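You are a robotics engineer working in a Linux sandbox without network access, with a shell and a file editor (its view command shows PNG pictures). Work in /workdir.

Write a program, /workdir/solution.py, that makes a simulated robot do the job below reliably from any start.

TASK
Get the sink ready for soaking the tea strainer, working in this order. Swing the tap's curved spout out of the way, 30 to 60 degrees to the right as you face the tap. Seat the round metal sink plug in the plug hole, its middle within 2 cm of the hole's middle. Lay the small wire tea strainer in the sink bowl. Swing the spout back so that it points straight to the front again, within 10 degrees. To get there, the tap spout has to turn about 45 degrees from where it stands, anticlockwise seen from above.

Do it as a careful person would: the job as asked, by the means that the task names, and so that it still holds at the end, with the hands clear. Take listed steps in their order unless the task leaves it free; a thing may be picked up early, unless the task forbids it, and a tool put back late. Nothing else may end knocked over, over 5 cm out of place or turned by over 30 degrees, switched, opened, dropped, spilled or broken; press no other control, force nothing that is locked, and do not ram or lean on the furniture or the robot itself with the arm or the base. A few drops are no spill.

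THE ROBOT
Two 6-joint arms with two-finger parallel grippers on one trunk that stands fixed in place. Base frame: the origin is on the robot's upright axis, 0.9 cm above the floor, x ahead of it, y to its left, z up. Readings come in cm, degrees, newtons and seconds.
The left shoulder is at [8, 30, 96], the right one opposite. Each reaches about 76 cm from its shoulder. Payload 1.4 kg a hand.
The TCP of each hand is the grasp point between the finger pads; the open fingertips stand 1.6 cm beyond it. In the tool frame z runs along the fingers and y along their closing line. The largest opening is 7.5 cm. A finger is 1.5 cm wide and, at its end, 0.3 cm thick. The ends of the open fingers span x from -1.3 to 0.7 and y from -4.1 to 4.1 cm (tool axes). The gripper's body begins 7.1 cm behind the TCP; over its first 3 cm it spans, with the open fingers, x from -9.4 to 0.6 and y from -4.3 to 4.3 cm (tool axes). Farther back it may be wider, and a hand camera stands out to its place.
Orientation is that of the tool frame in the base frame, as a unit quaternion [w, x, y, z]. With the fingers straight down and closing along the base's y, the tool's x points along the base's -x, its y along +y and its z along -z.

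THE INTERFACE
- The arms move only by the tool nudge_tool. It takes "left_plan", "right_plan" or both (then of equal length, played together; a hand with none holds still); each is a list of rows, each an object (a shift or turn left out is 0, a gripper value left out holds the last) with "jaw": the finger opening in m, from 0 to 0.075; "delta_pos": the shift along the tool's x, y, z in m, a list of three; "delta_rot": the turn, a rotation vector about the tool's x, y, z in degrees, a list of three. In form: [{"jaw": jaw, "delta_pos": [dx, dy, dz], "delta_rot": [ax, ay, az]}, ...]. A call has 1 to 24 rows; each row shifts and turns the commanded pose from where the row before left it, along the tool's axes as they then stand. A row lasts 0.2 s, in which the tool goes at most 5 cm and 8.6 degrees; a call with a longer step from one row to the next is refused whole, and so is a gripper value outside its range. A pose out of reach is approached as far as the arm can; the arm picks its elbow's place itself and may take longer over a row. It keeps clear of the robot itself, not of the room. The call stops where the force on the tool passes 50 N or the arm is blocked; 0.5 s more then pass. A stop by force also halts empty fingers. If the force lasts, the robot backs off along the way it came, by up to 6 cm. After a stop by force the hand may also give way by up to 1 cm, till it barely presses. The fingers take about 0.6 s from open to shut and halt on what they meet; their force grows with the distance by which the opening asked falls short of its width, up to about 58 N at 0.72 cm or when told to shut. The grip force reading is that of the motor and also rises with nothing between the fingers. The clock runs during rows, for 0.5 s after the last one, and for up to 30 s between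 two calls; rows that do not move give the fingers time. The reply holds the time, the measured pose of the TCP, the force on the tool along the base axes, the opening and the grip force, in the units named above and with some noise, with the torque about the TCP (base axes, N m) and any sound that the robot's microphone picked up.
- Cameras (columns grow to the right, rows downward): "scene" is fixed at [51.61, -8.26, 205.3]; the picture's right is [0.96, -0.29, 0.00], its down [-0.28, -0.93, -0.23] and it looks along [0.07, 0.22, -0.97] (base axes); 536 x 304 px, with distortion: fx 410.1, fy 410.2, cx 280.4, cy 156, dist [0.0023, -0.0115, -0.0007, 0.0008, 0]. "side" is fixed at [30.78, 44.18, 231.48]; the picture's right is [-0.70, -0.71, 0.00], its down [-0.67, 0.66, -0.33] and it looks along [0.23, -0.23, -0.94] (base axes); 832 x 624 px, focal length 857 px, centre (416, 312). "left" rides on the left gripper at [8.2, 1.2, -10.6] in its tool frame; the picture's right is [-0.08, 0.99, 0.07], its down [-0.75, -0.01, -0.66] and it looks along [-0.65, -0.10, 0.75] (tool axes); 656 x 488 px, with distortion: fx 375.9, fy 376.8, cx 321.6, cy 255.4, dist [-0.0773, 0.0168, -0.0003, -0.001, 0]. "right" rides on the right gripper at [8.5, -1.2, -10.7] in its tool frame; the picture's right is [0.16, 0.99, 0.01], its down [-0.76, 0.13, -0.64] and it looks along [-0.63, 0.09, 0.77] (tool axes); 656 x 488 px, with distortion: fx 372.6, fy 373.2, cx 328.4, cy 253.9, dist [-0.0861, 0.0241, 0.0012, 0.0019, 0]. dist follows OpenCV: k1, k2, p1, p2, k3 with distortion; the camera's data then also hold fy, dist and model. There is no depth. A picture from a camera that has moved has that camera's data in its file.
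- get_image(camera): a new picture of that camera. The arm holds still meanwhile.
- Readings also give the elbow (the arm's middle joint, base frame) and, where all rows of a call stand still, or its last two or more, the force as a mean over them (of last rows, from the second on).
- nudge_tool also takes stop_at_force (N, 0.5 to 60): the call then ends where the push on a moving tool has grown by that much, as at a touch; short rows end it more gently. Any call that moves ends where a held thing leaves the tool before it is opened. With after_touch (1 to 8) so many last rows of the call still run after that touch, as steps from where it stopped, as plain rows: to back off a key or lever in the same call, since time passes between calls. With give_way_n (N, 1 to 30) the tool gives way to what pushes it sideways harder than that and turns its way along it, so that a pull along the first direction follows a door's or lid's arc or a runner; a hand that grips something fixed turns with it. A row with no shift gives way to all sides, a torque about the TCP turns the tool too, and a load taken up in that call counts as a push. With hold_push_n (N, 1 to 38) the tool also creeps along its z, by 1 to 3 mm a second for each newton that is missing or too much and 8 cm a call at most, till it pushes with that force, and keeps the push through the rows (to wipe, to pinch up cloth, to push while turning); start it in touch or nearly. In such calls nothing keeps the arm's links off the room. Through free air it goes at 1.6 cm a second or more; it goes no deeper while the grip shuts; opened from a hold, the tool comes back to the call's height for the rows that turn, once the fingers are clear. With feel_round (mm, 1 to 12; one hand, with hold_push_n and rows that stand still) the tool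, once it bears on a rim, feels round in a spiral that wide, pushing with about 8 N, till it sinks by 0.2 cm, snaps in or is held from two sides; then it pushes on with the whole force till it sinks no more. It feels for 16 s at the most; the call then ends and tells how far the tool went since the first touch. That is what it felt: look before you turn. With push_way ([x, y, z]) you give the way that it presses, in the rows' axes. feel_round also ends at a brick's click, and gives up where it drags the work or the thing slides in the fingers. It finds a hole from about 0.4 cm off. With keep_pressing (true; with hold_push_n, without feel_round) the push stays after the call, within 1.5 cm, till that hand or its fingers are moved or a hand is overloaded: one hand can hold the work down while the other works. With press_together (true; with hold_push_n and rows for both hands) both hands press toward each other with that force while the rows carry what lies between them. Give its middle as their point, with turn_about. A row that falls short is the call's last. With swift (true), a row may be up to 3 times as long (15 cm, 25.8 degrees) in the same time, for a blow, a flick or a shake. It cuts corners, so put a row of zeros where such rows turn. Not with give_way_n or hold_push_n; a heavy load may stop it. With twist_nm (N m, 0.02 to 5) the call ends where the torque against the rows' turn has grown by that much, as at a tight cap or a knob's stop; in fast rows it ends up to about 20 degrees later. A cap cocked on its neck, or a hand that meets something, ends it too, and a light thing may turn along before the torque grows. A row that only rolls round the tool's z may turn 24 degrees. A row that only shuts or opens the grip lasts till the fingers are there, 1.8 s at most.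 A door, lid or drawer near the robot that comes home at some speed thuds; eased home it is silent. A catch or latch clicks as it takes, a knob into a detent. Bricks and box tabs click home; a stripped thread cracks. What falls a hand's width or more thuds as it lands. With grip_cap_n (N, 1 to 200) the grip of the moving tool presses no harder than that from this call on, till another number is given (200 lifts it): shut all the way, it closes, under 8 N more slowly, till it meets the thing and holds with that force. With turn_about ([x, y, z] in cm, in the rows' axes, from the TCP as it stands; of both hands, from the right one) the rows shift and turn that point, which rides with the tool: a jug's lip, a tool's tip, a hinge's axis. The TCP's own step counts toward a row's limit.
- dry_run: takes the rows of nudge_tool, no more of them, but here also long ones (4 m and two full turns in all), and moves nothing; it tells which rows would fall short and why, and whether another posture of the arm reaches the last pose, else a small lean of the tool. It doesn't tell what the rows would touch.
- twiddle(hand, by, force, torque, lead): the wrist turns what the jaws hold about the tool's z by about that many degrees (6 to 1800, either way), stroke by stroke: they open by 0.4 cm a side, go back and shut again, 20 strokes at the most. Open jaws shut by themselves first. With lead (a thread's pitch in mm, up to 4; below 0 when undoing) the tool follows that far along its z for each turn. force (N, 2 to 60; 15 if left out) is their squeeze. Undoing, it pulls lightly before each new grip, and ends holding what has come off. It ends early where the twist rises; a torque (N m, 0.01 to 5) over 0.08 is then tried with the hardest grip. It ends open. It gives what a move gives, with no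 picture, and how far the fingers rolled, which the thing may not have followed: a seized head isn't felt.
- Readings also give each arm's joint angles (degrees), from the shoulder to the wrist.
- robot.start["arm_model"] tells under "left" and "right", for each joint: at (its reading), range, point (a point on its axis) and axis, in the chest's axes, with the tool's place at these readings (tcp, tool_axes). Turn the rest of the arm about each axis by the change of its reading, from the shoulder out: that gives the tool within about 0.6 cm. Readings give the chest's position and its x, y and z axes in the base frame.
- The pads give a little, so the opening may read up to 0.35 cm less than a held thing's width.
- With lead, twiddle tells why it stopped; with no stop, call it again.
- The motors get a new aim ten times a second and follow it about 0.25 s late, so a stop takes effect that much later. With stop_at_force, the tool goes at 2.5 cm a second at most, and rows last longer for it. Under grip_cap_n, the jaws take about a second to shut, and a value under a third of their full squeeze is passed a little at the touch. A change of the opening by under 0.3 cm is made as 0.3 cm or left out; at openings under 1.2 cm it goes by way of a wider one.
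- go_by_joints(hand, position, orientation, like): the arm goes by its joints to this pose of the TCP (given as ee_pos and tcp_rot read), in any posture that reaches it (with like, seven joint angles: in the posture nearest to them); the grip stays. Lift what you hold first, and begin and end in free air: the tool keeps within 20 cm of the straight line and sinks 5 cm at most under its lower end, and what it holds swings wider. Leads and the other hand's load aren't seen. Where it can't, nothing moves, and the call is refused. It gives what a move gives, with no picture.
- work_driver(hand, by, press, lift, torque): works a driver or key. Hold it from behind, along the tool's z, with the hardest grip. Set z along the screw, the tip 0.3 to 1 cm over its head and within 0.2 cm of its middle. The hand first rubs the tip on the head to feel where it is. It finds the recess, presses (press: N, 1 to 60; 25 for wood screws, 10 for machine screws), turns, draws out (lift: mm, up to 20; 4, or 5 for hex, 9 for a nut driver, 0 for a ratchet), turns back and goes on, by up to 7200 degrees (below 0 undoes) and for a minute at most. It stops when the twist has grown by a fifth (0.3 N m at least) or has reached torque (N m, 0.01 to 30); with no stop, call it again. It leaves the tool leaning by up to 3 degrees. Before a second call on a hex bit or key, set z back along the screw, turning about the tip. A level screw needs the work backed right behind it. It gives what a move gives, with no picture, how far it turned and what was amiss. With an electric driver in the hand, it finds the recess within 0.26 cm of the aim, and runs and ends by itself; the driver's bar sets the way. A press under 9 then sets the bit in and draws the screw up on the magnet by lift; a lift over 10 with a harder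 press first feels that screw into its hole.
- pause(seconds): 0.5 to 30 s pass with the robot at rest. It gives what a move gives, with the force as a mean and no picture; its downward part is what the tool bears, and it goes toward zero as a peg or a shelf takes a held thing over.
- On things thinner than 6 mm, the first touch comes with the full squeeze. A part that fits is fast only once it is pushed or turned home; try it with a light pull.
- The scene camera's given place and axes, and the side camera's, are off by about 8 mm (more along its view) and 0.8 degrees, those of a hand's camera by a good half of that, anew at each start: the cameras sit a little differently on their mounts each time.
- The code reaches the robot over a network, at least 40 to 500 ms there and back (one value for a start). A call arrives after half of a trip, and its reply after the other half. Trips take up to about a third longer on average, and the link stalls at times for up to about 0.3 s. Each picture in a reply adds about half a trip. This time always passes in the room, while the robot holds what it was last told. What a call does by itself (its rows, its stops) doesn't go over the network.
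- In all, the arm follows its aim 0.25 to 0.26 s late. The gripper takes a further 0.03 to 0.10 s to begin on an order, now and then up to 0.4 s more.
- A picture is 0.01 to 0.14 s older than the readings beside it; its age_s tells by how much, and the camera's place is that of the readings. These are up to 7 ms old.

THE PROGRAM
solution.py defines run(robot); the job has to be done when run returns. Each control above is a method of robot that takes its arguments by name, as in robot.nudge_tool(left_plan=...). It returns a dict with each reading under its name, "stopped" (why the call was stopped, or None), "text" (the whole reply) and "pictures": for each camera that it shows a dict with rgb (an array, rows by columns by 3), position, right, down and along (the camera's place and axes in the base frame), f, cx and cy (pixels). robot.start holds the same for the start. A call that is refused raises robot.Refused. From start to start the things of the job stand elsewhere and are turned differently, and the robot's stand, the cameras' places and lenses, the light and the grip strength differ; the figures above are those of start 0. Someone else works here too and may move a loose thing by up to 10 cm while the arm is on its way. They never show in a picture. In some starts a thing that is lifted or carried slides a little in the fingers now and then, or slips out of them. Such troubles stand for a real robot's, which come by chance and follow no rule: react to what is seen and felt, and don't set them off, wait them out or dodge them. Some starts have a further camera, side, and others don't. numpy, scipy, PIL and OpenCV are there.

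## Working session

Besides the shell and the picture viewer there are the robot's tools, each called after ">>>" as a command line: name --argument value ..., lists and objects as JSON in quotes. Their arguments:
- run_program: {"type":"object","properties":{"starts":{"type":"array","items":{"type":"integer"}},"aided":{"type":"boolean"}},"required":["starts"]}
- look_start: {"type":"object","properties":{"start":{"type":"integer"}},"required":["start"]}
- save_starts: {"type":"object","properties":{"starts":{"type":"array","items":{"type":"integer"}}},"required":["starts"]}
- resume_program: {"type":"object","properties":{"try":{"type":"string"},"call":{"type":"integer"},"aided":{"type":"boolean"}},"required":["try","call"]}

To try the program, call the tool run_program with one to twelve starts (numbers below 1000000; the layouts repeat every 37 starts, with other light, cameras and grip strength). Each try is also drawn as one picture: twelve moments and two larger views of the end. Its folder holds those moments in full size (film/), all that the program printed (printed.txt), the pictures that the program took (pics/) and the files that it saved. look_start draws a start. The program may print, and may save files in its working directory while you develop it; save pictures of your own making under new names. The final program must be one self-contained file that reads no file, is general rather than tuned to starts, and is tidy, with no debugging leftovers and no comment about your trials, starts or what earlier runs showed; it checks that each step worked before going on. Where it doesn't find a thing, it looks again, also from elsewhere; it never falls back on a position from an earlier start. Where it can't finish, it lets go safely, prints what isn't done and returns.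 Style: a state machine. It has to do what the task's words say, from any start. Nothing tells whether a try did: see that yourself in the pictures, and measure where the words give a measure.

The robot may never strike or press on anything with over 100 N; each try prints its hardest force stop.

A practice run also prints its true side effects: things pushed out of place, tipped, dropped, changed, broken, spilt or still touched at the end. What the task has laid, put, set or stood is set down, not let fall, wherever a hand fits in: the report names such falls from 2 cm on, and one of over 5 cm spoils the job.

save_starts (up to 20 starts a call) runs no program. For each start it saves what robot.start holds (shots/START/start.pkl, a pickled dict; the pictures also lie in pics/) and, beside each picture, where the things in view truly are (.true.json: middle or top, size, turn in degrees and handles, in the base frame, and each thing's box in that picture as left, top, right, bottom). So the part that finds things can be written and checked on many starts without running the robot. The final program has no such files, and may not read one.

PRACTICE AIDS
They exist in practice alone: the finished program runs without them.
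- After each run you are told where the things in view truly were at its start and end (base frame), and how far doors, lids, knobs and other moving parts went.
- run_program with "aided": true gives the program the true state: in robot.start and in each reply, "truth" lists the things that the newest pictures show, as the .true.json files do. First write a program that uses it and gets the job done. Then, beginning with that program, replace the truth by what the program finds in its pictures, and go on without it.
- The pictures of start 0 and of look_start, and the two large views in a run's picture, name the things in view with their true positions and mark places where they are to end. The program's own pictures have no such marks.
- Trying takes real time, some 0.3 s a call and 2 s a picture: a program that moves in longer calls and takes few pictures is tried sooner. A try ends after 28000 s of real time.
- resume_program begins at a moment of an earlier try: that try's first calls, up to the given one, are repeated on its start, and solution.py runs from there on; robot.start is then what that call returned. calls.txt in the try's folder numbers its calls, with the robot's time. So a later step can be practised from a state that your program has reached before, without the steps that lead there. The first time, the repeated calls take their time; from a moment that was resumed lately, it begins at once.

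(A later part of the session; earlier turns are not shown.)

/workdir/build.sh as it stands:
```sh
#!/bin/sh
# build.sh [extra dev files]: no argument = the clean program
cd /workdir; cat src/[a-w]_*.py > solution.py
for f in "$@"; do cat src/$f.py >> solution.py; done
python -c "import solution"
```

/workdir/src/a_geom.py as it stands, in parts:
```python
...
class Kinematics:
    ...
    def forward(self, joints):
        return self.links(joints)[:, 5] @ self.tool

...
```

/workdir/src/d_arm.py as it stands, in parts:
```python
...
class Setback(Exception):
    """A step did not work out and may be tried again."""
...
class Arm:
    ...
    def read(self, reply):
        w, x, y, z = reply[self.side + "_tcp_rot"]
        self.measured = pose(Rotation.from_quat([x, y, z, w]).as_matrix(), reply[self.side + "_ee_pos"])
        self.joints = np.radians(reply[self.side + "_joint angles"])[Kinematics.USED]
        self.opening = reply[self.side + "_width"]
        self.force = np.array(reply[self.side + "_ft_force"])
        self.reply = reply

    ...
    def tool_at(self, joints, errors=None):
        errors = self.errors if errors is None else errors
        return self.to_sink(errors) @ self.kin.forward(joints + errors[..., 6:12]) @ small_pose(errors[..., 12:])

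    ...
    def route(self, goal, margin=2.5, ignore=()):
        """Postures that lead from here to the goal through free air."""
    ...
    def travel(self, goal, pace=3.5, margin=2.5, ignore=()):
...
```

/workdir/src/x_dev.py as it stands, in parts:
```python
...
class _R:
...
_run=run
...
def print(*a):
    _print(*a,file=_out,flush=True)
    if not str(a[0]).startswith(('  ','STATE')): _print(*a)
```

```bash
cd /workdir && cat src/f_things.py src/g_plan.py
```

```text
# ---------------------------------------------------------------- finding the spout, the plug and the strainer

def find_spout(edges):
    """The spout's angle and its score: the streaks of the chrome run along the tube and end at its sides."""
    eye, angles, scores = edges.view.frame[:3, 3], np.radians(np.arange(-30, 85, 0.5)), []
    for angle in angles:
        line = spout_line(angle)[21:]
        within = strokes(*[side for radius in (0.2, 0.6, 1.05) for side in tube_sides(line, radius, eye)])
        beside = strokes(*[side for radius in (1.7, 2.1) for side in tube_sides(line, radius, eye)])
        scores.append(edges.match(within, np.eye(4), 1)[0] - edges.match(beside, np.eye(4), 1)[0])
    return angles[np.argmax(scores)], max(scores)


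def plug_outline():
    """The plug's edge, stem and knob as seen from its own +x."""
    near, far = (-1.45, 1.45), (np.pi - 1.45, np.pi + 1.45)
    return strokes(circle(PLUG_RADIUS, 0.33, 64), circle(0.5, 1.0, 8, span=near),
                   circle(0.92, 2.0, 16, span=near), circle(0.83, 2.47, 16, span=far))


def find_plug(edges, near=(0, 0), within=30):
    """The middle of the plug's underside on the bowl's floor, and its score."""
    eye, outline = edges.view.frame[:3, 3], plug_outline()
    drain = strokes(*[circle(radius, height, 48, HOLE) for radius, height in DRAIN_RINGS])
    drain_seen = ndimage.median_filter(edges.response(*edges.trace(drain, np.eye(4)), 1), 9).clip(0, 0.5)
    knob = np.r_[circle(0.4, 1.2, 6), circle(0.8, 2.2, 10)]

    def facing(points):
        return pose(turn(Z, np.arctan2(eye[1] - points[..., 1], eye[0] - points[..., 0])), points)

    def clues(frames, soft=0):
        """The chrome knob sparkles, and no ring of the drain may show through the plug."""
        covered = np.linalg.norm(frames[:, None, :2, 3] - drain[:, :2], axis=2) < PLUG_RADIUS - 0.2
        return 0.7 * (edges.speckle_at(knob, frames) - 0.5) - covered @ drain_seen / 80

    spots = grid(np.arange(-15, 15.1, 0.25), np.arange(-19.5, 19.6, 0.25), [0])
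    spots = spots[in_sight(spots, eye) & (np.linalg.norm(spots[:, :2] - near[:2], axis=1) < within)]
    fits = [(HOLE, 0.0)]
    if len(spots):
        frames = facing(spots)
        for spot in spots[best_apart(spots, edges.match(outline[::2], frames, 1.5) + clues(frames), 1.0, 6)]:
            shift, score = edges.search(outline, lambda by: facing(spot + by), (0.6, 0.6, 0.15), softs=(2.5, 1.5, 1),
                                        bonus=clues, width=3)
            fits.append((spot + shift, score))
    return max(fits, key=lambda fit: fit[1])


def strainer_wire():
    """The handle's wire. The strainer's frame has its origin in the middle of the rim's top, the handle along -x."""
    side = np.r_[np.linspace((-3.6, 0.92, -0.1), (-5.3, 0.58, -0.1), 5)[:-1],
                 np.linspace((-5.3, 0.58, -0.1), (-13.2, 0.78, -0.2), 22)]
    return np.r_[side, circle(0.78, -0.2, 8, (-13.2, 0, 0), (0.5 * np.pi, 1.5 * np.pi)), side[::-1] * (1, -1, 1)]


def openness(edges, frames):
    """1 where the strainer's rim shows as a wide ring, 0 where it is seen edge on and any line would fit it."""
    sight = unit(edges.view.frame[:3, 3] - frames[..., :3, 3])
    return np.clip((np.abs((sight * frames[..., :3, 2]).sum(-1)) - 0.15) / 0.25, 0, 1)


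def strainer_score(edges, rim, handle, frames, soft=0):
    parts = np.array([edges.match(rim, frames, soft), edges.match(handle, frames, soft)])
    return 0.75 * parts.min(0) + 0.25 * parts.max(0)


def find_strainer(edges, low, high, level, lying=STRAINER_UPRIGHT):
    """The strainer's frame, with its cup between two corners on a level surface, and its score."""
    spots = grid(np.arange(low[0], high[0], 0.35), np.arange(low[1], high[1], 0.35), [level])
    cups = spots + lying[:3, 3]
    spots = spots[in_sight(cups, edges.view.frame[:3, 3]) & (sample(edges.open, edges.view.project(cups)) > 0.5)]
    if not len(spots):
        return None, 0.0
    rim, handle, scores, guesses = strokes(circle(3.33, 0, 32)), strokes(strainer_wire())[::2], [], []
    for yaw in np.arange(10) * np.pi / 5:
        frames = level_pose(*spots.T, yaw) @ lying
        scores.append(edges.match(rim, frames, 1.5) * openness(edges, frames))
    for spot in spots[best_apart(spots, np.max(scores, 0), 0.8, 30)]:
        trials = grid((-0.25, 0, 0.25), (-0.25, 0, 0.25), [0], np.radians(np.arange(0, 360, 2.5))) + (*spot, 0)
        frames = level_pose(*trials.T) @ lying
        scores = strainer_score(edges, rim, handle, frames, 1.5) * openness(edges, frames)
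        guesses += [(*trials[k], scores[k]) for k in best_apart(trials, scores, (9, 9, 9, 0.3), 3)]
    guesses = np.array(guesses)
    chosen = guesses[best_apart(guesses[:, :4], guesses[:, 4], (1.5, 1.5, 1.5, 0.15), 6), :4]
    fits = [fit_strainer(edges, level_pose(*guess) @ lying, (0.4, 0.4, 0.25, 0.04, 0.02, 0.06)) for guess in chosen]
    return max([(frame, score * openness(edges, frame)) for frame, score in fits], key=lambda fit: fit[1])


def fit_strainer(edges, rough, spread, width=5):
    """Refines a rough frame of the strainer. Its wire shows at least two pixels wide."""
    eye = carry(inverse(rough), edges.view.frame[:3, 3])
    thickness = np.hypot(0.08, 0.8 * np.linalg.norm(eye + 8 * X) / edges.view.focal[0])
    rim = strokes(circle(3.5, 0, 60), circle(3.12, 0, 52))
    handle = strokes(*tube_sides(strainer_wire(), thickness, eye))
    values, _ = edges.search(np.r_[rim, handle], lambda six: rough @ small_pose(six), spread,
                             softs=(2.5, 1.5, 1, 0.7), width=width)
    frame = rough @ small_pose(values)
    return frame, strainer_score(edges, rim, handle, frame)[0]


COUNTER_CELLS = grid(np.arange(-30, 12, 1.5), np.arange(-72, -28, 1.5), [COUNTER + 2.4])


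def green_cells(edges):
    """For each cell of the counter: 1 where it shows green like the sponge and the brush, -1 where not, 0 unseen."""
    pixels = edges.view.project(COUNTER_CELLS)
    seen = sample(edges.open, pixels) > 0.99
    if seen.sum() < 200:
        return np.zeros(len(seen))
    green = sample(np.log(blur(np.float32(edges.view.rgb), 1.5) + 10), pixels) @ (-1, 1, 0)
    return seen * np.where(green - np.median(green[seen]) > 0.25, 1, -1)


def find_bottle(edges):
    """Where the washing-up liquid stands on the counter, and its score."""
    eye = edges.view.frame[:3, 3]
    heights = np.arange(0.5, 18, 0.4)
    side = np.c_[0 * heights, np.interp(heights, (12, 14, 17, 18), (3.2, 2.7, 1.55, 1.45)), heights]
    outline = strokes(side, side * (1, -1, 1), *[circle(3.2, up, 12, span=(-1.1, 1.1)) for up in (0.1, 4.3, 10.2)])
    spots = grid(np.arange(-5, 28, 0.4), np.arange(-66, -30, 0.4), [COUNTER])
    scores = edges.match(outline[::2], level_pose(*spots.T, bearing(eye - spots)), 1.5)
    return spots[scores.argmax()], scores.max()


# ---------------------------------------------------------------- choosing grips and places

def plan_swing(arm, first, last):
    """The cost and the tool poses of the best way to lead the spout by its mouth from one angle to another."""
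    options = grid(np.radians(np.arange(-80, 81, 5)), np.radians(np.arange(50, 126, 5)), (1, 0.5, 0), (0.7, -0.3))
    yaw, pitch, follow, depth = options.T

    def tools(angle):
        mouth = spout_line(angle)[-1] + 2.7 * Z
        return backed(pose(attitude(yaw + follow * angle, pitch), mouth), -depth, 0)

    costs = (pitch - np.pi / 2) ** 2 + 1.5 * (1 - follow) + 3 * (0.7 - depth)
    for angle in (first, last):
        costs += (0.8 * (yaw - (1 - follow) * angle) ** 2 + arm.strain(tools(angle), ["spout"])
                  + arm.strain(backed(tools(angle), 7, 0), ["spout"]))
    return costs.min(), [tools(angle)[costs.argmin()] for angle in np.linspace(first, last, 10)]


@dataclass
class Grips:
    """Ways to take a thing: the tool's poses, the thing's frame in the shut hand, and what each way costs."""

    tools: np.ndarray
    held: np.ndarray
    costs: np.ndarray


def plug_grips(plug):
    yaw, pitch, lean = np.radians(grid(np.arange(-180, 180, 8), np.arange(-12, 61, 4), (-20, -10, 0, 10, 20))).T
    held = inverse(pose(attitude(0 * yaw, pitch, lean), 2.6 * Z))
    return Grips(level_pose(*plug, yaw) @ inverse(held), held, 2 * (pitch - 0.2) ** 2 + 25 * lean ** 2)


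def plug_places(plug):
    """Frames in which the plug may be set down, with their costs: on the hole, or else on the way there."""
    share, yaw, tilt = grid((1, 0.7, 0.4), np.radians(np.arange(-180, 180, 6)), np.radians((-8, -4, 0, 4, 8))).T
    spots = plug + np.outer(share, HOLE - plug) + np.outer(np.abs(tilt), 2 * Z)
    return level_pose(*spots.T, yaw) @ pose(turn(Y, tilt)), 30 * (1 - share) + 120 * tilt ** 2


def strainer_grips(strainer):
    """Grips across the handle. In a skew one the closing fingers turn the strainer square to themselves."""
    along, way, skew, pitch, lean = grid((-6, -8), (0, 180), np.arange(-45, 46, 7.5), np.arange(-10, 56, 5), (-10, 0, 10)).T
    way, skew, pitch, lean = np.radians([way, skew, pitch, lean])
    points = carry(strainer, np.outer(along, X))
    points[:, 2] = np.maximum(points[:, 2], carry(strainer, -13.9 * X)[2] + 1.7 + 2 * np.abs(lean))
    square = bearing(strainer[:3, 0]) + way
    costs = 2 * (pitch - 0.2) ** 2 + 8 * skew ** 2 + 50 * lean ** 2 + 0.1 * way - 0.1 * along
    return Grips(pose(attitude(square + skew, pitch, lean), points),
                 inverse(pose(attitude(square, pitch, lean), points)) @ strainer, costs)


def strainer_footprints(frames):
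    return STRAINER_SPHERES[:, :3] @ frames[:, :3, :3].transpose(0, 2, 1) + frames[:, None, :3, 3]


def strainer_places(lying):
    """Frames in which the strainer may be laid on the bowl's floor, clear of the walls and the plug, and their costs."""
    x, y, yaw = grid(np.arange(-12, 13, 2), np.arange(-16, 17, 2), np.radians(np.arange(-180, 180, 10))).T
    frames = level_pose(x, y, 0, yaw) @ lying
    points = strainer_footprints(frames)
    free = np.minimum(-box_distance(points, (0, 0), (17, 21.5), 4), np.linalg.norm((points - HOLE)[..., :2], axis=2) - 4)
    free = (free - STRAINER_SPHERES[:, 3]).min(1)
    frames, costs = frames[free > 0.8], 0.5 * np.maximum(3.5 - free[free > 0.8], 0) ** 2
    tilts = np.radians([-10, -5, 0, 8, 16])
    feet = np.where(tilts[:, None] < 0, (-13.9, 0, -0.3), (-0.9, 0, -3.7))
    tilted = frames[:, None] @ pose(turn(Y, tilts), feet) @ pose(pos=-feet)
    return tilted.reshape(-1, 4, 4), (costs[:, None] + (3, 0.8, 0, 0.8, 3)).ravel()


def relay_places(other, lying):
    """Frames on the counter from which the other arm can take the strainer on, and their costs."""
    x, y, yaw = grid(np.arange(-26, 8, 3), np.arange(-44, -8, 3), np.radians(np.arange(-180, 180, 15))).T
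    frames = level_pose(x, y, COUNTER, yaw) @ lying
    points = strainer_footprints(frames)
    on_top = np.minimum(box_distance(points, (0, 0), (19, 23.5), 5), points[..., 0] - FRONT - 2).min(1) > 1.5
    frames = frames[on_top & (other.world.loose_distance(points, ("strainer", "left", "right")).min(1) > 3.5)]
    handles = frames[:, :3, 3] - 6 * frames[:, :3, 0]
    costs = np.min([other.strain(pose(attitude(bearing(frames[:, :3, 0]) + way, pitch), handles), ("strainer", "left", "right"))
                    + 0.3 * way + pitch for way in (0, np.pi) for pitch in (0.35, 0.55, 0.75)], 0)
    return frames[costs < 6], costs[costs < 6] + 6


def plan_place(arm, name, held, places):
    """The cost and the tool pose of the best place for a thing that is held so."""
    tools = places[0] @ inverse(held)
    costs = places[1] + arm.strain(tools, [name])
    best = np.argsort(costs)[:100]
    costs = costs[best] + 0.5 * arm.strain(shifted(tools[best], 3 * Z), [name])
    return costs.min(), tools[best[costs.argmin()]]


def plan_grip(arm, name, grips, places):
    """The cost and the index of the best grip from which the thing can also be put down."""
    costs = grips.costs + arm.strain(grips.tools, [name]) + 0.5 * arm.strain(backed(grips.tools, 2.5, 2.5), [name])
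    kinds = grips.held[:, :3].reshape(-1, 12)
    best = (np.inf, None)
    for k in best_apart(kinds, -costs, np.tile((0.12, 0.12, 0.12, 1.5), 3), 25):
        if costs[k] < best[0]:
            cost = costs[k] + plan_place(arm, name, grips.held[k], places)[0]
            best = (cost, k) if cost < best[0] else best
    return best
```

```bash
cd /workdir && cat src/h_job.py src/x_dev.py
```

```text
# ---------------------------------------------------------------- the job

class State(Enum):
    FIND_SINK = auto()
    SWING_AWAY = auto()
    FIND_PLUG = auto()
    SEAT_PLUG = auto()
    FIND_STRAINER = auto()
    LAY_STRAINER = auto()
    CHECK_PLUG = auto()
    SWING_BACK = auto()
    DONE = auto()
    GIVE_UP = auto()


STEPS = ("swinging the spout away", "seating the plug", "laying the strainer in the bowl", "swinging the spout back")
AFTER_SETBACK = {State.SEAT_PLUG: State.FIND_PLUG, State.LAY_STRAINER: State.FIND_STRAINER}
MOST_VISITS = 9
SINK_MARKS = np.r_[rounded_box((0, 0), (18, 22), 5, COUNTER, 10), grid((-2, 14), (-15, 0, 15), [0])]
FLOOR_SPOTS = grid((-14, -7, 0, 7, 14), (-18, -9, 0, 9, 18), [0])
COUNTER_SPOTS = grid((-20, -9, 2, 13), (-26, -35, -44, -53), [COUNTER + 2])


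class Job:
    def __init__(self, robot):
        self.robot, self.world = robot, World()
        self.arms = [Arm(robot, side, self.world) for side in ("left", "right")]
        self.arm, self.oriented = None, set()
        self.plug = self.strainer = None
        self.strainer_in_bowl = False
        self.green, self.bottle_score = np.zeros(len(COUNTER_CELLS)), 0.45
        self.steps_done = 0

    def run(self):
        state, visits = State.FIND_SINK, Counter()
        while state not in (State.DONE, State.GIVE_UP):
            visits[state] += 1
            try:
                state = getattr(self, state.name.lower())() if visits[state] <= MOST_VISITS else State.GIVE_UP
            except (Setback, self.robot.Refused) as setback:
                print(f"{state.name}: {setback}")
                self.let_go()
                state = AFTER_SETBACK.get(state, state)
        self.park()
        print("Done." if state is State.DONE else "Not done: " + "; ".join(STEPS[self.steps_done:]) + ".")

    # ------------------------------------------------------------ states

    def find_sink(self):
        fits = []
        for camera in ("scene", "side"):
            if camera in self.robot.start["pictures"]:
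                view = View(self.robot.get_image(camera=camera)["pictures"][camera])
                sink, score = find_sink(view)
                if score > 0.6:
                    fits.append(sink)
                    view.frame = inverse(sink) @ view.frame
                    self.green += green_cells(Edges(view))
        if not fits:
            raise Setback("the sink is not to be seen")
        self.world.sink = between(fits[0], fits[-1], [0.5])[0]
        self.world.loose["trunk"] = placed_spheres(inverse(self.world.sink), grid([0], [0], (90, 105, 120), [14]))
        self.world.loose["bottle"] = grid((15, 22), np.arange(-60, -39, 5), COUNTER + np.arange(3, 20, 5), [4])
        self.world.loose["sponge and brush"] = np.insert(COUNTER_CELLS[self.green > 0] - 0.7 * Z, 3, 1.8, axis=1)
        return State.SWING_AWAY

    def swing_away(self):
        if not self.swing((45, 41, 38), 35, 55):
            return State.SWING_AWAY
        self.steps_done = 1
        return State.FIND_PLUG

    def find_plug(self):
        if not self.plug_is_seated(1.0):
            return State.SEAT_PLUG
        self.steps_done = 2
        return State.FIND_STRAINER

    def seat_plug(self):
        self.transfer("plug", lambda: plug_grips(self.plug), lambda arm: plug_places(self.plug), PLUG_SPHERES,
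                      self.recheck_plug)
        return State.FIND_PLUG

    def find_strainer(self):
        self.locate_strainer()
        if self.strainer[2, 3] > COUNTER / 2:
            return State.LAY_STRAINER
        self.steps_done = 3
        return State.CHECK_PLUG

    def lay_strainer(self):
        def places(arm):
            other = self.arms[arm is self.arms[0]]
            return [np.concatenate(part) for part in zip(strainer_places(STRAINER_UPRIGHT), relay_places(other, STRAINER_UPRIGHT))]

        self.transfer("strainer", lambda: strainer_grips(self.strainer), places, STRAINER_SPHERES, self.recheck_strainer)
        return State.FIND_STRAINER

    def check_plug(self):
        if self.plug_is_seated(1.6):
            return State.SWING_BACK
        self.steps_done = 1
        return State.SEAT_PLUG

    def swing_back(self):
        return State.DONE if self.swing((1,), -6, 6) else State.SWING_BACK

    # ------------------------------------------------------------ the arms

    def nearest(self, point):
        return min(self.arms, key=lambda arm: np.linalg.norm((arm.foot - point)[:2]) - 4 * (arm is self.arm))

    def use(self, arm):
        """Parks the other arm, and has this one learn where it stands before its first work."""
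        if arm is not self.arm:
            self.park()
            self.arm = arm
            for each in self.arms:
                points, radii = each.spheres(each.joints)
                self.world.loose[each.side] = np.c_[points[0], radii + 2]
        if arm.side not in self.oriented:
            if arm.inspect(SINK_MARKS, 45)[1] < 0.7:
                raise Setback(f"the {arm.side} hand does not see the sink")
            self.oriented.add(arm.side)
        return arm

    def park(self):
        if self.arm:
            self.arm.travel(self.arm.tool_at(self.arm.home)[0])

    def let_go(self):
        if self.arm and self.arm.jaw == 0:
            self.arm.load = self.arm.load[:0]
            self.arm.set_jaw(4.5)
            self.arm.glide(backed(self.arm.tool, 2.5, 2.5))

    # ------------------------------------------------------------ looking

    def search(self, arm, spots, distance, find, maybe):
        """Looks at a place from one viewpoint after another, and yields what find takes for the thing."""
        unseen, eyes = spots, []
        for _ in range(4):
            edges, _ = arm.inspect(unseen, distance, 3, eyes)
            eyes.append(edges.view.frame[:3, 3])
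            found, score = find(edges)
            if score > maybe:
                yield found
            seen = (sample(edges.open, edges.view.project(unseen)) > 0.5) & in_sight(unseen, eyes[-1])
            unseen = spots if seen.all() else unseen[~seen]

    def plug_is_seated(self, within):
        arm = self.use(self.nearest(HOLE))
        known = [] if self.plug is None else [self.plug]
        for guess in chain(known, self.search(arm, FLOOR_SPOTS, 36, find_plug, 0.5)):
            plug, score = find_plug(arm.inspect(circle(5, 0, 8, guess), 24, 2)[0])
            if score > 0.5:
                self.set_thing("plug", pose(pos=plug))
                return np.linalg.norm((plug - HOLE)[:2]) < within
        raise Setback("the plug is not to be seen")

    def recheck_plug(self, edges):
        plug, score = find_plug(edges, self.plug, 2)
        if score < 0.4:
            raise Setback("the plug is no longer where it was")
        self.set_thing("plug", pose(pos=plug))

    def set_thing(self, name, frame):
        if name == "plug":
            self.plug = frame[:3, 3]
        else:
            self.strainer = frame
        self.world.loose[name] = placed_spheres(frame, PLUG_SPHERES if name == "plug" else STRAINER_SPHERES)

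    def scan_counter(self, edges):
        """Notes the other things on the counter; gives the strainer's frame there and its score."""
        self.green += 0.4 * green_cells(edges)
        self.world.loose["sponge and brush"] = np.insert(COUNTER_CELLS[self.green > 0] - 0.7 * Z, 3, 1.8, axis=1)
        bottle, score = find_bottle(edges)
        if score > self.bottle_score:
            self.bottle_score = score
            self.world.loose["bottle"] = grid([bottle[0]], [bottle[1]], COUNTER + np.arange(2, 19, 2), [3.8])
        return find_strainer(edges, (-30, -64), (26, -8), COUNTER)

    def scan_bowl(self, edges):
        return find_strainer(edges, (-15, -19.5), (15, 19.5), 0)

    def locate_strainer(self):
        def guesses():
            if self.strainer is not None:
                yield self.strainer
            yield from self.search(self.use(self.nearest(COUNTER_SPOTS.mean(0))), COUNTER_SPOTS, 36, self.scan_counter, 0.36)
            yield from self.search(self.use(self.nearest(HOLE)), FLOOR_SPOTS, 36, self.scan_bowl, 0.36)

        for guess in guesses():
            in_bowl = guess[2, 3] < COUNTER / 2
            arm = self.use(self.nearest(HOLE if in_bowl else guess[:3, 3]))
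            edges, _ = arm.inspect(carry(guess, STRAINER_SPHERES[:, :3]), 25, 4)
            strainer, score = (self.scan_bowl if in_bowl else self.scan_counter)(edges)
            if score > 0.44:
                return self.set_thing("strainer", strainer)
        raise Setback("the strainer is not to be seen")

    def recheck_strainer(self, edges):
        strainer, score = fit_strainer(edges, self.strainer, (0.5, 0.5, 0.3, 0.02, 0.01, 0.02))
        if score < 0.3:
            raise Setback("the strainer is no longer where it was")
        self.set_thing("strainer", strainer)

    # ------------------------------------------------------------ handling

    def swing(self, targets, low, high):
        """Tells whether the spout is seen between two angles (degrees); if it is not, swings it to a target."""
        arm = self.use(self.nearest(spout_line(self.world.spout)[-1]))
        marks = np.r_[spout_line(self.world.spout)[12::3], grid([18], (-20, 0, 20), [COUNTER]), grid([10], (-25, 25), [COUNTER])]
        angle, score = find_spout(arm.inspect(marks, 32, 0)[0])
        if score < 0.15:
            raise Setback("the spout is not to be seen")
        self.world.spout = angle
        if low <= np.degrees(angle) <= high:
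            return True
        plans = [(*plan_swing(arm, angle, np.radians(target)), arm, target) for target in targets for arm in self.arms]
        cost, _, arm, target = min(plans, key=lambda plan: plan[0] + 0.3 * abs(plan[3] - targets[0]))
        if cost == np.inf:
            raise Setback("no arm reaches the spout")
        tools = plan_swing(self.use(arm), angle, np.radians(target))[1]
        arm.jaw = WIDE
        arm.travel(backed(tools[0], 7, 0))
        arm.settle(backed(tools[0], 4, 0), 0.5)
        arm.settle(tools[0], 0.4)
        arm.set_jaw(0, grip_cap_n=20)
        if not 1.2 < arm.opening < 3.5:
            raise Setback("the fingers missed the spout")
        arm.glide(*tools[1:], pace=1.0)
        arm.settle(tools[-1], 0.6)
        self.world.spout = np.radians(target)
        arm.set_jaw(WIDE)
        arm.glide(backed(tools[-1], 7, 0))
        return False

    def transfer(self, name, grips, places, spheres, recheck):
        """Takes a thing with the arm that does it best, and sets it down in the best of its places."""
        plans = [(*plan_grip(arm, name, grips(), places(arm)), arm) for arm in self.arms]
        cost, choice, arm = min(plans, key=lambda plan: plan[0])
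        if cost == np.inf:
            raise Setback(f"no arm reaches the {name}")
        self.use(arm).jaw = 4.5
        arm.travel(backed(grips().tools[choice], 3.5, 3.5))
        recheck(arm.look()[0])
        tool, held = grips().tools[choice], grips().held[choice]
        arm.settle(backed(tool, 1, 1.5), 0.3)
        arm.settle(tool)
        arm.set_jaw(0, grip_cap_n=30)
        if not 0.5 < arm.opening < 2.6:
            raise Setback(f"the fingers missed the {name}")
        del self.world.loose[name]
        arm.load = placed_spheres(held, spheres)
        place = plan_place(arm, name, held, places(arm))[1]
        arm.glide(shifted(arm.tool, 2.5 * Z), pace=1.0)
        arm.travel(shifted(place, 2.5 * Z), pace=2.0, margin=2.0)
        arm.look()
        arm.settle(shifted(place, 1.2 * Z), 0.3)
        arm.settle(place, 0.3, pace=0.5)
        self.set_thing(name, arm.tool @ held)
        self.let_go()


def run(robot):
    Job(robot).run()


# ---- dev logging (never in the final program)
import pickle, time as _time, traceback, sys
np.set_printoptions(precision=1,suppress=True,linewidth=200)
_D=dict(T={},S=None,log=[],state='')
def _tr(rep):
    for x in rep.get('truth') or []: _D['T'][x['name']]=x
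    T=_D['T']
    if _D['S'] is None and 'sink bowl inside' in T and 'tap spout' in T:
        o=np.array(T['sink bowl inside']['top']); d=np.array(T['tap spout']['pivot'])-o; _D['S']=pose(turn(Z,np.arctan2(d[1],d[0])),o)
class _R:
    def __init__(s,r): s.r=r; s.start=r.start; s.Refused=r.Refused; _tr(r.start)
    def get_image(s,camera):
        rep=s.r.get_image(camera=camera); _tr(rep); _D['pic']=rep['pictures'][camera]; return rep
    def nudge_tool(s,**k):
        rep=s.r.nudge_tool(**k); _tr(rep); _D['n']=_D.get('n',0)+1; return rep
    def __getattr__(s,n): return getattr(s.r,n)
def _wrap(owner,name,after):
    f=owner[name] if isinstance(owner,dict) else getattr(owner,name)
    def g(*a,**k):
        r=None
        try: r=f(*a,**k); return r
        finally: after(r,*a,**k)
    owner.__setitem__(name,g) if isinstance(owner,dict) else setattr(owner,name,g)
def _desc(t):
    R=t[:3,:3]; return '%s y%.0f p%.0f l%.0f'%(t[:3,3],np.degrees(np.arctan2(-R[0,1],R[1,1])),np.degrees(np.arctan2(-R[2,0],-R[2,2])),np.degrees(np.arcsin(R[2,1])))
def _played(r,a,*x,**k):
    rep=a.reply; who=[f.name for f in traceback.extract_stack() if f.name in('travel','settle','glide','set_jaw')]
    print('    ',who[0] if who else '',a.side[0],'t%.0f'%rep['time'],_desc(a.tool),'lag',a.commanded[:3,3]-a.measured[:3,3],'F',a.force.round(),'w',a.opening,rep[a.side+'_finger_force'],'cl%.1f'%a.clearance(a.joints[None],tips=False)[0],rep['stopped'] or '',*[l for l in rep['text'].split('\n') if not l.startswith(('left','right','time','chest'))])
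def _looked(r,a):
    if r is None: return
    _D['log'].append(dict(h=a.side,tag=_D['state'],pic=_D['pic'],true=a.tool,cam=a.camera,q=a.joints,w=a.opening,T=dict(_D['T']),S=_D['S'],s=r[1],found=[]))
    print('   look',len(_D['log'])-1,'%.2f'%r[1],_desc(a.tool))
def _found(kind):
    def f(r,*a,**k):
        if r is None or r[0] is None: return
        if kind=='fit' and any(f.name=='find_strainer' and f.lineno<_JOBLINE for f in traceback.extract_stack()): return
        T,S=_D['T'],_D['S']; v=r[0]; tr=''
        _D['log'][-1]['found'].append((kind,v,r[1]))
        try:
            if kind=='spout': v=np.degrees(v).round(1); tr=T['tap spout']['now']
            elif kind=='plug': tr=carry(inverse(S),T['plug']['centre'])-1.35*Z,T['plug']['tilt']
            else:
                v=carry(v,-4.5*X),np.degrees(bearing(v[:3,0])).round(); t=T['tea strainer']
                tr=carry(inverse(S),t['centre'])+.3*Z,round(t['yaw']-np.degrees(bearing(S[:3,0]))),t['tilt']
        except Exception: pass
        print('   FOUND',kind,'%.2f'%r[1],v,'truth',tr)
    return f
_JOBLINE=Job.__init__.__code__.co_firstlineno
_wrap(Arm,'play',_played); _wrap(Arm,'look',_looked)
for _k,_n in (('spout','find_spout'),('plug','find_plug'),('str','find_strainer'),('fit','fit_strainer')): _wrap(globals(),_n,_found(_k))
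_wrap(globals(),'find_sink',lambda r,*a:print('   sink %.2f'%r[1]))
_wrap(globals(),'plan_grip',lambda r,a,n,g,*x,**k:r and print('   plan',a.side,'%.1f'%r[0],_desc(g.tools[r[1]]) if r[1] is not None else ''))
def _state(n):
    f=getattr(Job,n)
    def g(s): _D['state']=n; print('STATE',n); return f(s)
    setattr(Job,n,g)
for _s in State:
    if hasattr(Job,_s.name.lower()): _state(_s.name.lower())
_run=run
def run(robot):
    try: _run(_R(robot))
    finally:
        pickle.dump(_D['log'],open('log.pkl','wb'))
_out=open('trace.txt','w'); _print=print
def print(*a):
    _print(*a,file=_out,flush=True)
    if not str(a[0]).startswith(('  ','STATE')): _print(*a)
```

```bash
cd /workdir && sed -i 's/mouth), -depth, 0)/mouth), -depth[:, None], 0)/' src/g_plan.py && python - <<'E'
import re
s=open('src/x_dev.py').read()
s=s.replace("""    try: _run(_R(robot))
    finally:""","""    try: _run(_R(robot))
    except Exception as e:
        print('  '+traceback.format_exc()); print('CRASH',repr(e))
    finally:""")
open('src/x_dev.py','w').write(s)
E
./build.sh x_dev; cat t12.py t2.py dev.py data.py; ls runs
```

```text
from dev import *
from multiprocessing import Pool
fit_camera=lambda p,c,o:(c,1)
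import dev; dev.fit_camera=fit_camera
class F: pass
def desc(t):
    R=t[:3,:3]; return 'p%.0f l%.0f'%(np.degrees(np.arctan2(-R[2,0],-R[2,2])),np.degrees(np.arcsin(R[2,1])))
def one(i):
    s,T=load(i); w=World(); w.sink=S=sinkframe(T); f=F(); f.start=s; txt='%2d'%i; t0=time.time()
    A=[Arm(f,h,w) for h in('left','right')]
    txt+=' swing '+' '.join('%4.1f'%plan_swing(a,0,np.radians(45))[0] for a in A); w.spout=np.radians(45)
    p=carry(inverse(S),T['plug']['centre'])*[1,1,0]; g=plug_grips(p); txt+=' | plug'
    for a in A:
        c,k=plan_grip(a,'plug',g,plug_places(p)); txt+=' %4.1f'%c+(' '+desc(g.tools[k]) if k is not None else '')
    t=T['tea strainer']; G=inverse(S)@pose(turn(Z,np.radians(t['yaw'])),t['centre']); G[2,3]=17; G=G@pose(pos=(4.4,0,0))@STRAINER_UPRIGHT
    w.loose['plug']=placed_spheres(pose(pos=HOLE),PLUG_SPHERES); g=strainer_grips(G); pl=strainer_places(STRAINER_UPRIGHT); txt+=' | str'
    for a in A:
        c,k=plan_grip(a,'strainer',g,pl); txt+=' %4.1f (%.1f)'%(c,(g.costs+a.strain(g.tools)).min())+(' '+desc(g.tools[k])+' sk%.0f'%gap(g.tools[k]@g.held[k],G)[1] if k is not None else '')
    print(txt,'%.0fs'%(time.time()-t0),flush=True)
Pool(2).map(one,range(37))
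from dev import *
ims=[];sc=[];R=[]
for i in range(40):
    s,T=load(i); S=sinkframe(T); out=f'{i:2d} '
    for h in('left','right'):
        c=inverse(toolof(s,h))@View(s['pictures'][h]).frame
        out+='%.2f '%fit_camera(s['pictures'][h],c,7.5)[1]
    for c in ('scene','side'):
        t=time.time(); v=View(s['pictures'][c]); F,score=find_sink(v); D=inverse(S)@F
        out+=f'| {score:.2f} {D[:3,3].round(1)} {np.degrees(rotvec(D[:3,:3])).round(1)} {time.time()-t:.1f}s'
        R.append((i,c,F,score))
        if c=='scene': ims.append(draw(v,[(moved(F,sink_outline(carry(inverse(F),v.frame[:3,3])))[::6],(0,0,255))])); sc.append(score)
    print(out)
pickle.dump(R,open('tmp/sinkfits.pkl','wb'))
o=np.argsort(sc)[:6]
cv2.imwrite('tmp/m.png',montage([ims[k] for k in o],3,None,list(o)))
import sys,glob,pickle,time
exec(''.join(open(f).read() for f in sorted(glob.glob('/workdir/src/[a-w]_*.py'))))
from data import load,sinkframe
from mont import montage
np.set_printoptions(precision=2,suppress=True,linewidth=200)
def toolof(s,h):
    return pose(Rotation.from_quat(s[h+'_tcp_rot'],scalar_first=True).as_matrix(),s[h+'_ee_pos'])
def draw(v,sets,k=1,box=None,gamma=1):
    im=v.rgb[:,:,::-1]; im=(255*(im/255.)**gamma).astype(np.uint8)
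    x0,y0=0,0
    if box is not None:
        x0,y0,x1,y1=[int(b) for b in box]
        im=cv2.warpAffine(im,np.float32([[1,0,-x0],[0,1,-y0]]),(x1-x0,y1-y0))
    im=cv2.resize(im,None,fx=k,fy=k,interpolation=cv2.INTER_CUBIC)
    for pts,col in sets:
        for u in v.project(np.asarray(pts)[:,:3]):
            cv2.circle(im,tuple(np.round(((u-[x0,y0]+.5)*k-.5)*4).astype(int).tolist()),3,col,-1,16,2)
    return im
def runlog(name):
    return pickle.load(open(sorted(glob.glob('/workdir/runs/*'+name+'*'))[-1]+'/log.pkl','rb'))
_logs={}
def getv(r,key='true'):
    global _logs
    if r['d'] not in _logs: _logs={r['d']:pickle.load(open(r['d']+'/log.pkl','rb'))}
    l=_logs[r['d']][r['n']]; v=View(l['pic']); v.frame=r[key]@r['cam']; return v,l
def ortho(v,x0,x1,y0,y1,z,k=10):
    xs=np.arange(x1,x0,-1/k); ys=np.arange(y1,y0,-1/k)
    P=np.stack(np.broadcast_arrays(xs[:,None],ys[None],z),-1)
    return cv2.remap(v.rgb[:,:,::-1].copy(),np.float32(v.project(P)),None,cv2.INTER_CUBIC)
import pickle, json, glob, numpy as np
def load(i):
    s=pickle.load(open(f'/workdir/shots/{i}/start.pkl','rb'))
    T={}
    for f in glob.glob(f'/workdir/shots/{i}/pics/*.true.json'):
        for t in json.load(open(f))['things']:
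            T[t['name']]=t
    return s,T
def sinkframe(T):
    o=np.array(T['sink bowl inside']['top']); d=np.array(T['tap spout']['pivot'])-o; a=np.arctan2(d[1],d[0])
    S=np.eye(4); S[:2,:2]=[[np.cos(a),-np.sin(a)],[np.sin(a),np.cos(a)]]; S[:3,3]=o
    return S
003_start13
004_start13
005_start111
005_start112
005_start113
005_start114
005_start115
005_start116
005_start118
005_start120
005_start126
005_start132
005_start134
005_start146
006_start21
006_start24
006_start5
```

>>> run_program --starts '[21]' --aided true

```text
start 21: the program ran to its end; ended at 72 s after 39 calls; force stops 0; side effects: none; picture: runs/007_start21/film.png
truly, at the start (base frame, cm): tap spout middle [77.1, 13.6, 118.2], turned to 0.0 degrees (shut 0.0, open 60.0); plug middle [62.6, 12.6, 75.3], turned -91.0 degrees; kitchen sink plug hole top [64.4, 13.8, 74.0], turned -91.0 degrees; tea strainer middle [55.3, -19.0, 93.3], turned -154.0 degrees; sink bowl inside top [61.4, 13.9, 74.0], turned -91.0 degrees; sponge middle [40.2, -34.8, 92.6]; dish brush middle [56.2, -44.9, 92.9], turned 12.0 degrees; dish cloth middle [49.1, -73.8, 91.0], its own corners [[32.8, -58.7, 91.1], [34.0, -89.0, 91.1], [64.4, -88.3, 91.1], [63.2, -58.1, 91.1]], 100% lying open; top sink unit drawer middle [52.8, -63.9, 78.6], slid to 0.0 (shut 0.0, open 47.5)
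truly, at the end (base frame, cm): tap spout middle [79.3, 8.0, 118.2], turned to 44.7 degrees (shut 0.0, open 60.0); plug middle [64.3, 13.8, 75.6], turned -39.0 degrees; kitchen sink plug hole top [64.4, 13.8, 74.0], turned -91.0 degrees; tea strainer middle [55.3, -19.0, 93.3], turned -154.0 degrees; sink bowl inside top [61.4, 13.9, 74.0], turned -91.0 degrees; sponge middle [40.2, -34.8, 92.6]; tap lever middle [84.8, 7.4, 98.2], turned to 0.0 degrees (shut 0.0, open 40.0); dish brush middle [56.2, -44.9, 92.9], turned 12.0 degrees; dish cloth middle [49.1, -73.8, 91.0], its own corners [[32.8, -58.7, 91.1], [34.0, -89.0, 91.1], [64.4, -88.3, 91.1], [63.2, -58.1, 91.1]], 100% lying open; top sink unit drawer middle [52.8, -63.9, 78.6], slid to 0.0 (shut 0.0, open 47.5)
truly, parts that move: tap spout turns from 0 (shut) to 60 (open) degrees: 0 at the start, 0 to 44.7 on the way, 44.7 at the end; top sink unit drawer slides from 0 (shut) to 475 (open) mm: 0 at the start, 0 to 0 on the way, 0 at the end; tap lever turns from 0 (shut) to 40 (open) degrees: 0 at the start, 0 to 0 on the way, 0 at the end
FIND_STRAINER: the left arm does not reach
FIND_STRAINER: the left arm does not reach
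FIND_STRAINER: the left arm does not reach
FIND_STRAINER: the left arm does not reach
FIND_STRAINER: the left arm does not reach
FIND_STRAINER: the left arm does not reach
FIND_STRAINER: the left arm does not reach
FIND_STRAINER: the left arm does not reach
FIND_STRAINER: the left arm does not reach
CRASH Setback('the left arm does not reach')
```

```bash
cd /workdir && cat runs/007_start21/trace.txt | cut -c1-220
```

```text
STATE find_sink
   sink 1.17
   sink 1.03
STATE swing_away
     travel l t7 [-29.7   7.9  43.8] y-14 p38 l-14 lag [-0.1 -0.2  0.3] F [-0.  1. -3.] w 7.5 0.2 cl12.6 
   look 0 1.00 [-28.9   7.5  44.1] y-10 p36 l-17
     travel l t10 [-22.    4.3  46. ] y-9 p46 l-4 lag [ 0.4 -0.3  0.1] F [-2.  1. -4.] w 7.5 0.1 cl12.3 
   look 1 1.05 [-22.1   4.1  45.9] y-10 p46 l-4
   FOUND spout 0.34 -0.5 truth 0.0
     travel l t14 [ 0.2  4.3 38.8] y-45 p111 l1 lag [ 0.2  0.1 -0.8] F [ 1. -1.  4.] w 7.5 0.0 cl8.5 
     settle l t16 [ 2.   2.6 38.6] y-46 p109 l0 lag [ 0.4 -0.2 -0.4] F [-5.  1. -0.] w 7.5 0.1 cl6.1 
     settle l t17 [ 2.5  2.5 38.7] y-45 p110 l-0 lag [ 0.3 -0.3 -0.2] F [-5.  0.  0.] w 7.5 0.0 cl5.6 
     settle l t19 [ 4.8 -0.5 40.5] y-46 p110 l0 lag [ 0.4 -0.1 -0.4] F [-6.  2.  0.] w 7.5 0.1 cl2.4 
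     set_jaw l t24 [ 4.8 -0.6 40.4] y-46 p110 l0 lag [ 0.4 -0.  -0.3] F [-4.  0.  0.] w 2.22 16.7 cl2.3 
     glide l t28 [ 10.8 -13.1  40.5] y0 p110 l-1 lag [ 0.  -0.3 -0.8] F [-9.  6.  0.] w 2.22 15.9 cl7.2 
     settle l t29 [ 10.8 -13.1  40.5] y0 p110 l-0 lag [-0.  -0.7 -1.1] F [-1.  3.  1.] w 2.22 16.1 cl7.3 
     set_jaw l t31 [ 10.8 -13.4  40.3] y0 p110 l0 lag [-0.  -0.4 -0.8] F [-2.  3. -0.] w 7.5 0.0 cl2.5 
     glide l t32 [  4.5 -13.7  36. ] y-0 p108 l1 lag [-0.4 -0.   1.1] F [ 3. -1. -0.] w 7.5 0.1 cl7.9 
STATE swing_away
     travel l t35 [ -9.9 -10.2  33.7] y7 p66 l4 lag [-0.4  0.1  0.5] F [ 4. -3. -0.] w 7.5 0.1 cl9.1 
   look 2 0.85 [ -9.5 -10.3  33.5] y6 p66 l5
   FOUND spout 0.45 44.5 truth 44.7
STATE find_plug
     travel l t40 [-15.9  -6.2  30.2] y-134 p-43 l26 lag [-0.3  0.1  0.2] F [ 1. -2.  1.] w 7.5 0.0 cl7.4 
   look 3 0.98 [-16.   -6.4  30.5] y-134 p-44 l26
   FOUND plug 0.74 [ 0.9 -1.4  0.1] truth (array([ 1.2, -1.3, -0.1]), 0)
     travel l t44 [-4.8 -4.3 13.7] y-85 p-11 l35 lag [ 0.2  0.4 -0.4] F [-5.  4. -1.] w 7.5 0.1 cl4.5 
   look 4 0.63 [-4.6 -4.6 13.6] y-85 p-10 l35
   FOUND plug 0.72 [ 1.3 -1.4 -0.1] truth (array([ 1.2, -1.3, -0.1]), 0)
STATE seat_plug
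   plan left 0.5 [ 1.3 -1.4  2.5] y-52 p40 l0
   plan right inf 
     travel l t48 [0.2 0.3 9.5] y-52 p40 l1 lag [-0.3  0.1 -0.8] F [ 0. -1.  2.] w 4.51 0.0 cl6.9 
   look 5 0.66 [0.2 0.4 9.3] y-52 p40 l0
   FOUND plug 0.65 [ 1.4 -1.4 -0.1] truth (array([ 1.2, -1.3, -0.1]), 0)
     settle l t50 [ 0.8 -0.7  4.6] y-52 p40 l-1 lag [-0.1 -0.1 -0.5] F [-1.  0.  1.] w 4.51 0.1 cl6.2 
     settle l t51 [ 0.8 -0.9  4.5] y-52 p40 l-0 lag [ 0.1 -0.1 -0.3] F [-12.   2.   1.] w 4.51 0.1 cl6.2 
     settle l t52 [ 1.2 -1.   4.8] y-52 p40 l0 lag [-0.1 -0.  -0.4] F [-9.  2.  1.] w 4.51 0.0 cl6.4 
     settle l t53 [ 1.2 -1.3  2.3] y-52 p39 l-0 lag [ 0.  -0.2 -0.3] F [-6.  2.  1.] w 4.51 0.0 cl4.1 
     settle l t54 [ 1.6 -1.5  2.6] y-52 p40 l-0 lag [-0.2 -0.1 -0.5] F [-1.  1.  1.] w 4.51 0.1 cl4.1 
     set_jaw l t56 [ 1.6 -1.5  2.6] y-52 p40 l-0 lag [-0.2 -0.1 -0.5] F [-3.  2.  1.] w 1.92 31.6 cl4.1 
     glide l t58 [ 0.9 -1.4  3.1] y-52 p39 l-1 lag [ 0.4 -0.3  1.4] F [-6.  2. -2.] w 1.92 31.3 cl5.0 
     travel l t62 [2.7 0.2 3.9] y-0 p39 l-0 lag [ 0.3 -0.2  1.2] F [ 7. -2. -2.] w 1.92 31.5 cl3.0 
   look 6 0.54 [2.7 0.4 3.9] y-0 p39 l0
     settle l t63 [2.8 0.  3.9] y-0 p40 l0 lag [ 0.4 -0.2  1.1] F [ 6. -2. -2.] w 1.92 32.1 cl3.0 
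     settle l t65 [ 3.5 -0.2  4. ] y0 p41 l-1 lag [-0.1 -0.  -0.3] F [0. 0. 1.] w 1.92 31.5 cl3.6 
     settle l t66 [ 3.1 -0.   2.9] y0 p40 l-0 lag [-0.2  0.  -0.7] F [ 4. -1. -0.] w 1.92 31.5 cl3.2 
     set_jaw l t68 [3.  0.  2.8] y0 p40 l-0 lag [-0.2 -0.  -0.6] F [-2.  1.  2.] w 4.52 0.1 cl3.2 
     glide l t69 [1.5 0.2 6.1] y-0 p40 l0 lag [-0.3 -0.1  0.5] F [ 6. -1. -1.] w 4.52 0.2 cl1.7 
STATE find_plug
     travel l t72 [ 4.5  4.7 14.8] y-30 p27 l44 lag [-0.1 -0.1 -0.5] F [-6.  3. -0.] w 4.52 0.0 cl6.3 
   look 7 0.62 [ 4.4  4.7 14.8] y-30 p27 l44
   FOUND plug 0.65 [2.7 0.2 0.6] truth (array([ 2.9, -0. ,  0.2]), 1)
STATE find_strainer
FIND_STRAINER: the left arm does not reach
STATE find_strainer
FIND_STRAINER: the left arm does not reach
STATE find_strainer
FIND_STRAINER: the left arm does not reach
STATE find_strainer
FIND_STRAINER: the left arm does not reach
STATE find_strainer
FIND_STRAINER: the left arm does not reach
STATE find_strainer
FIND_STRAINER: the left arm does not reach
STATE find_strainer
FIND_STRAINER: the left arm does not reach
STATE find_strainer
FIND_STRAINER: the left arm does not reach
STATE find_strainer
FIND_STRAINER: the left arm does not reach
  Traceback (most recent call last):
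  File "solution.py", line 1368, in run
    try: _run(_R(robot))
         ~~~~^^^^^^^^^^^
  File "solution.py", line 1305, in run
    Job(robot).run()
    ~~~~~~~~~~~~~~^^
  File "solution.py", line 1081, in run
    self.park()
    ~~~~~~~~~^^
  File "solution.py", line 1166, in park
    self.arm.travel(self.arm.tool_at(self.arm.home)[0])
    ~~~~~~~~~~~~~~~^^^^^^^^^^^^^^^^^^^^^^^^^^^^^^^^^^^^
  File "solution.py", line 654, in travel
    raise Setback(f"the {self.side} arm does not reach")
<run_path>.Setback: the left arm does not reach

CRASH Setback('the left arm does not reach')
```

View /workdir/runs/007_start21/film.png

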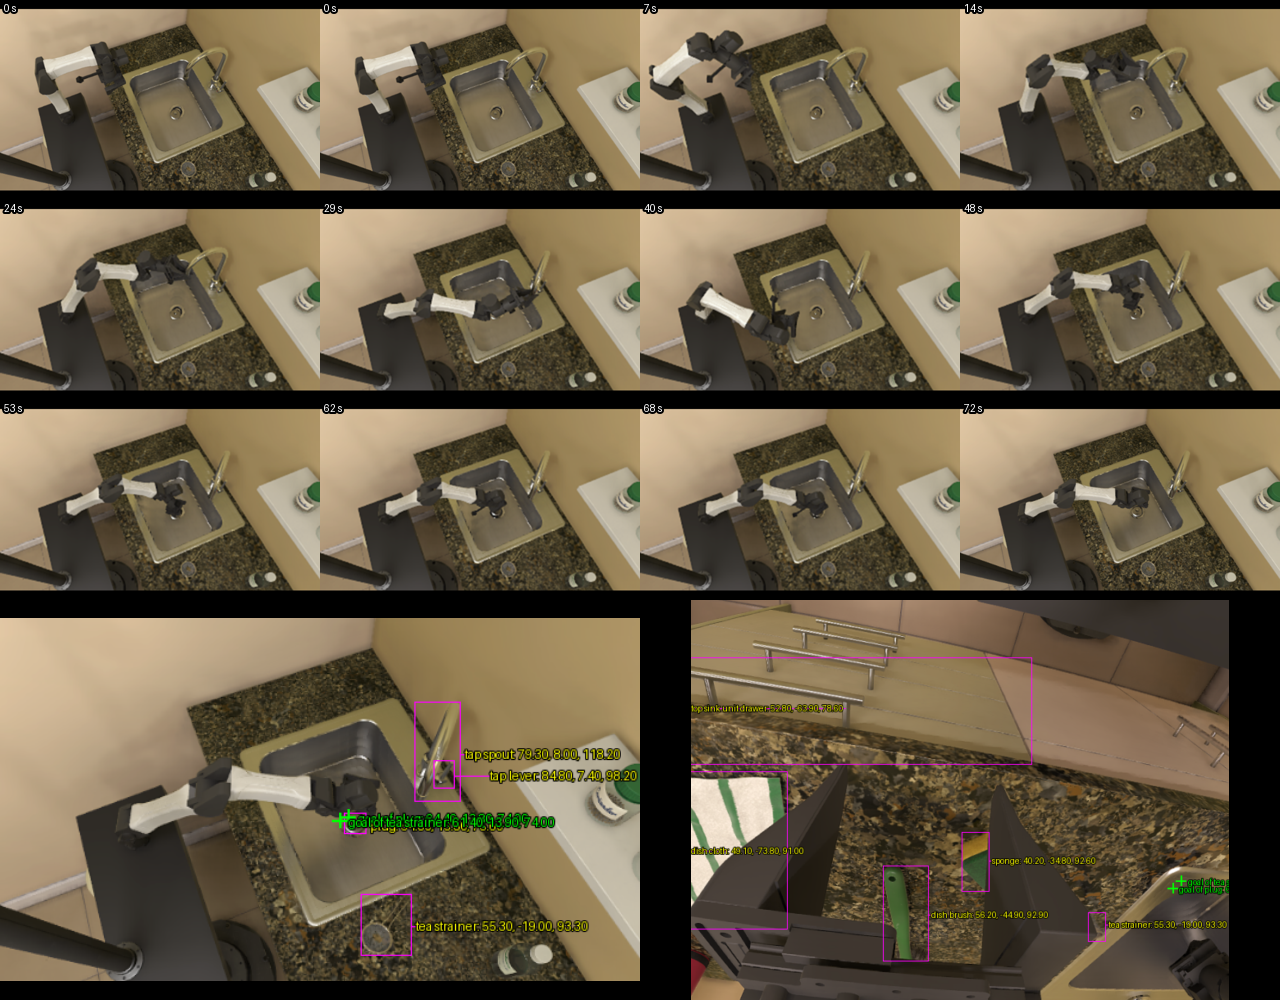

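```bash
cd /workdir && python - <<'E'
s=open('src/d_arm.py').read()
s=s.replace("""            raise Setback(f"the {self.side} arm does not reach")
        way = self.kin.forward(self.route(joints[0], margin, ignore))
""","""            raise Setback(f"the {self.side} arm does not reach")
        self.take_posture(joints[0], pace, margin, ignore)

    def take_posture(self, joints, pace=3.5, margin=2.5, ignore=()):
        way = self.kin.forward(self.route(joints, margin, ignore))
""")
open('src/d_arm.py','w').write(s)
s=open('src/h_job.py').read()
s=s.replace("self.arm.travel(self.arm.tool_at(self.arm.home)[0])","self.arm.take_posture(self.arm.home)")
open('src/h_job.py','w').write(s)
E
./build.sh x_dev
```

```text
(no output)
```

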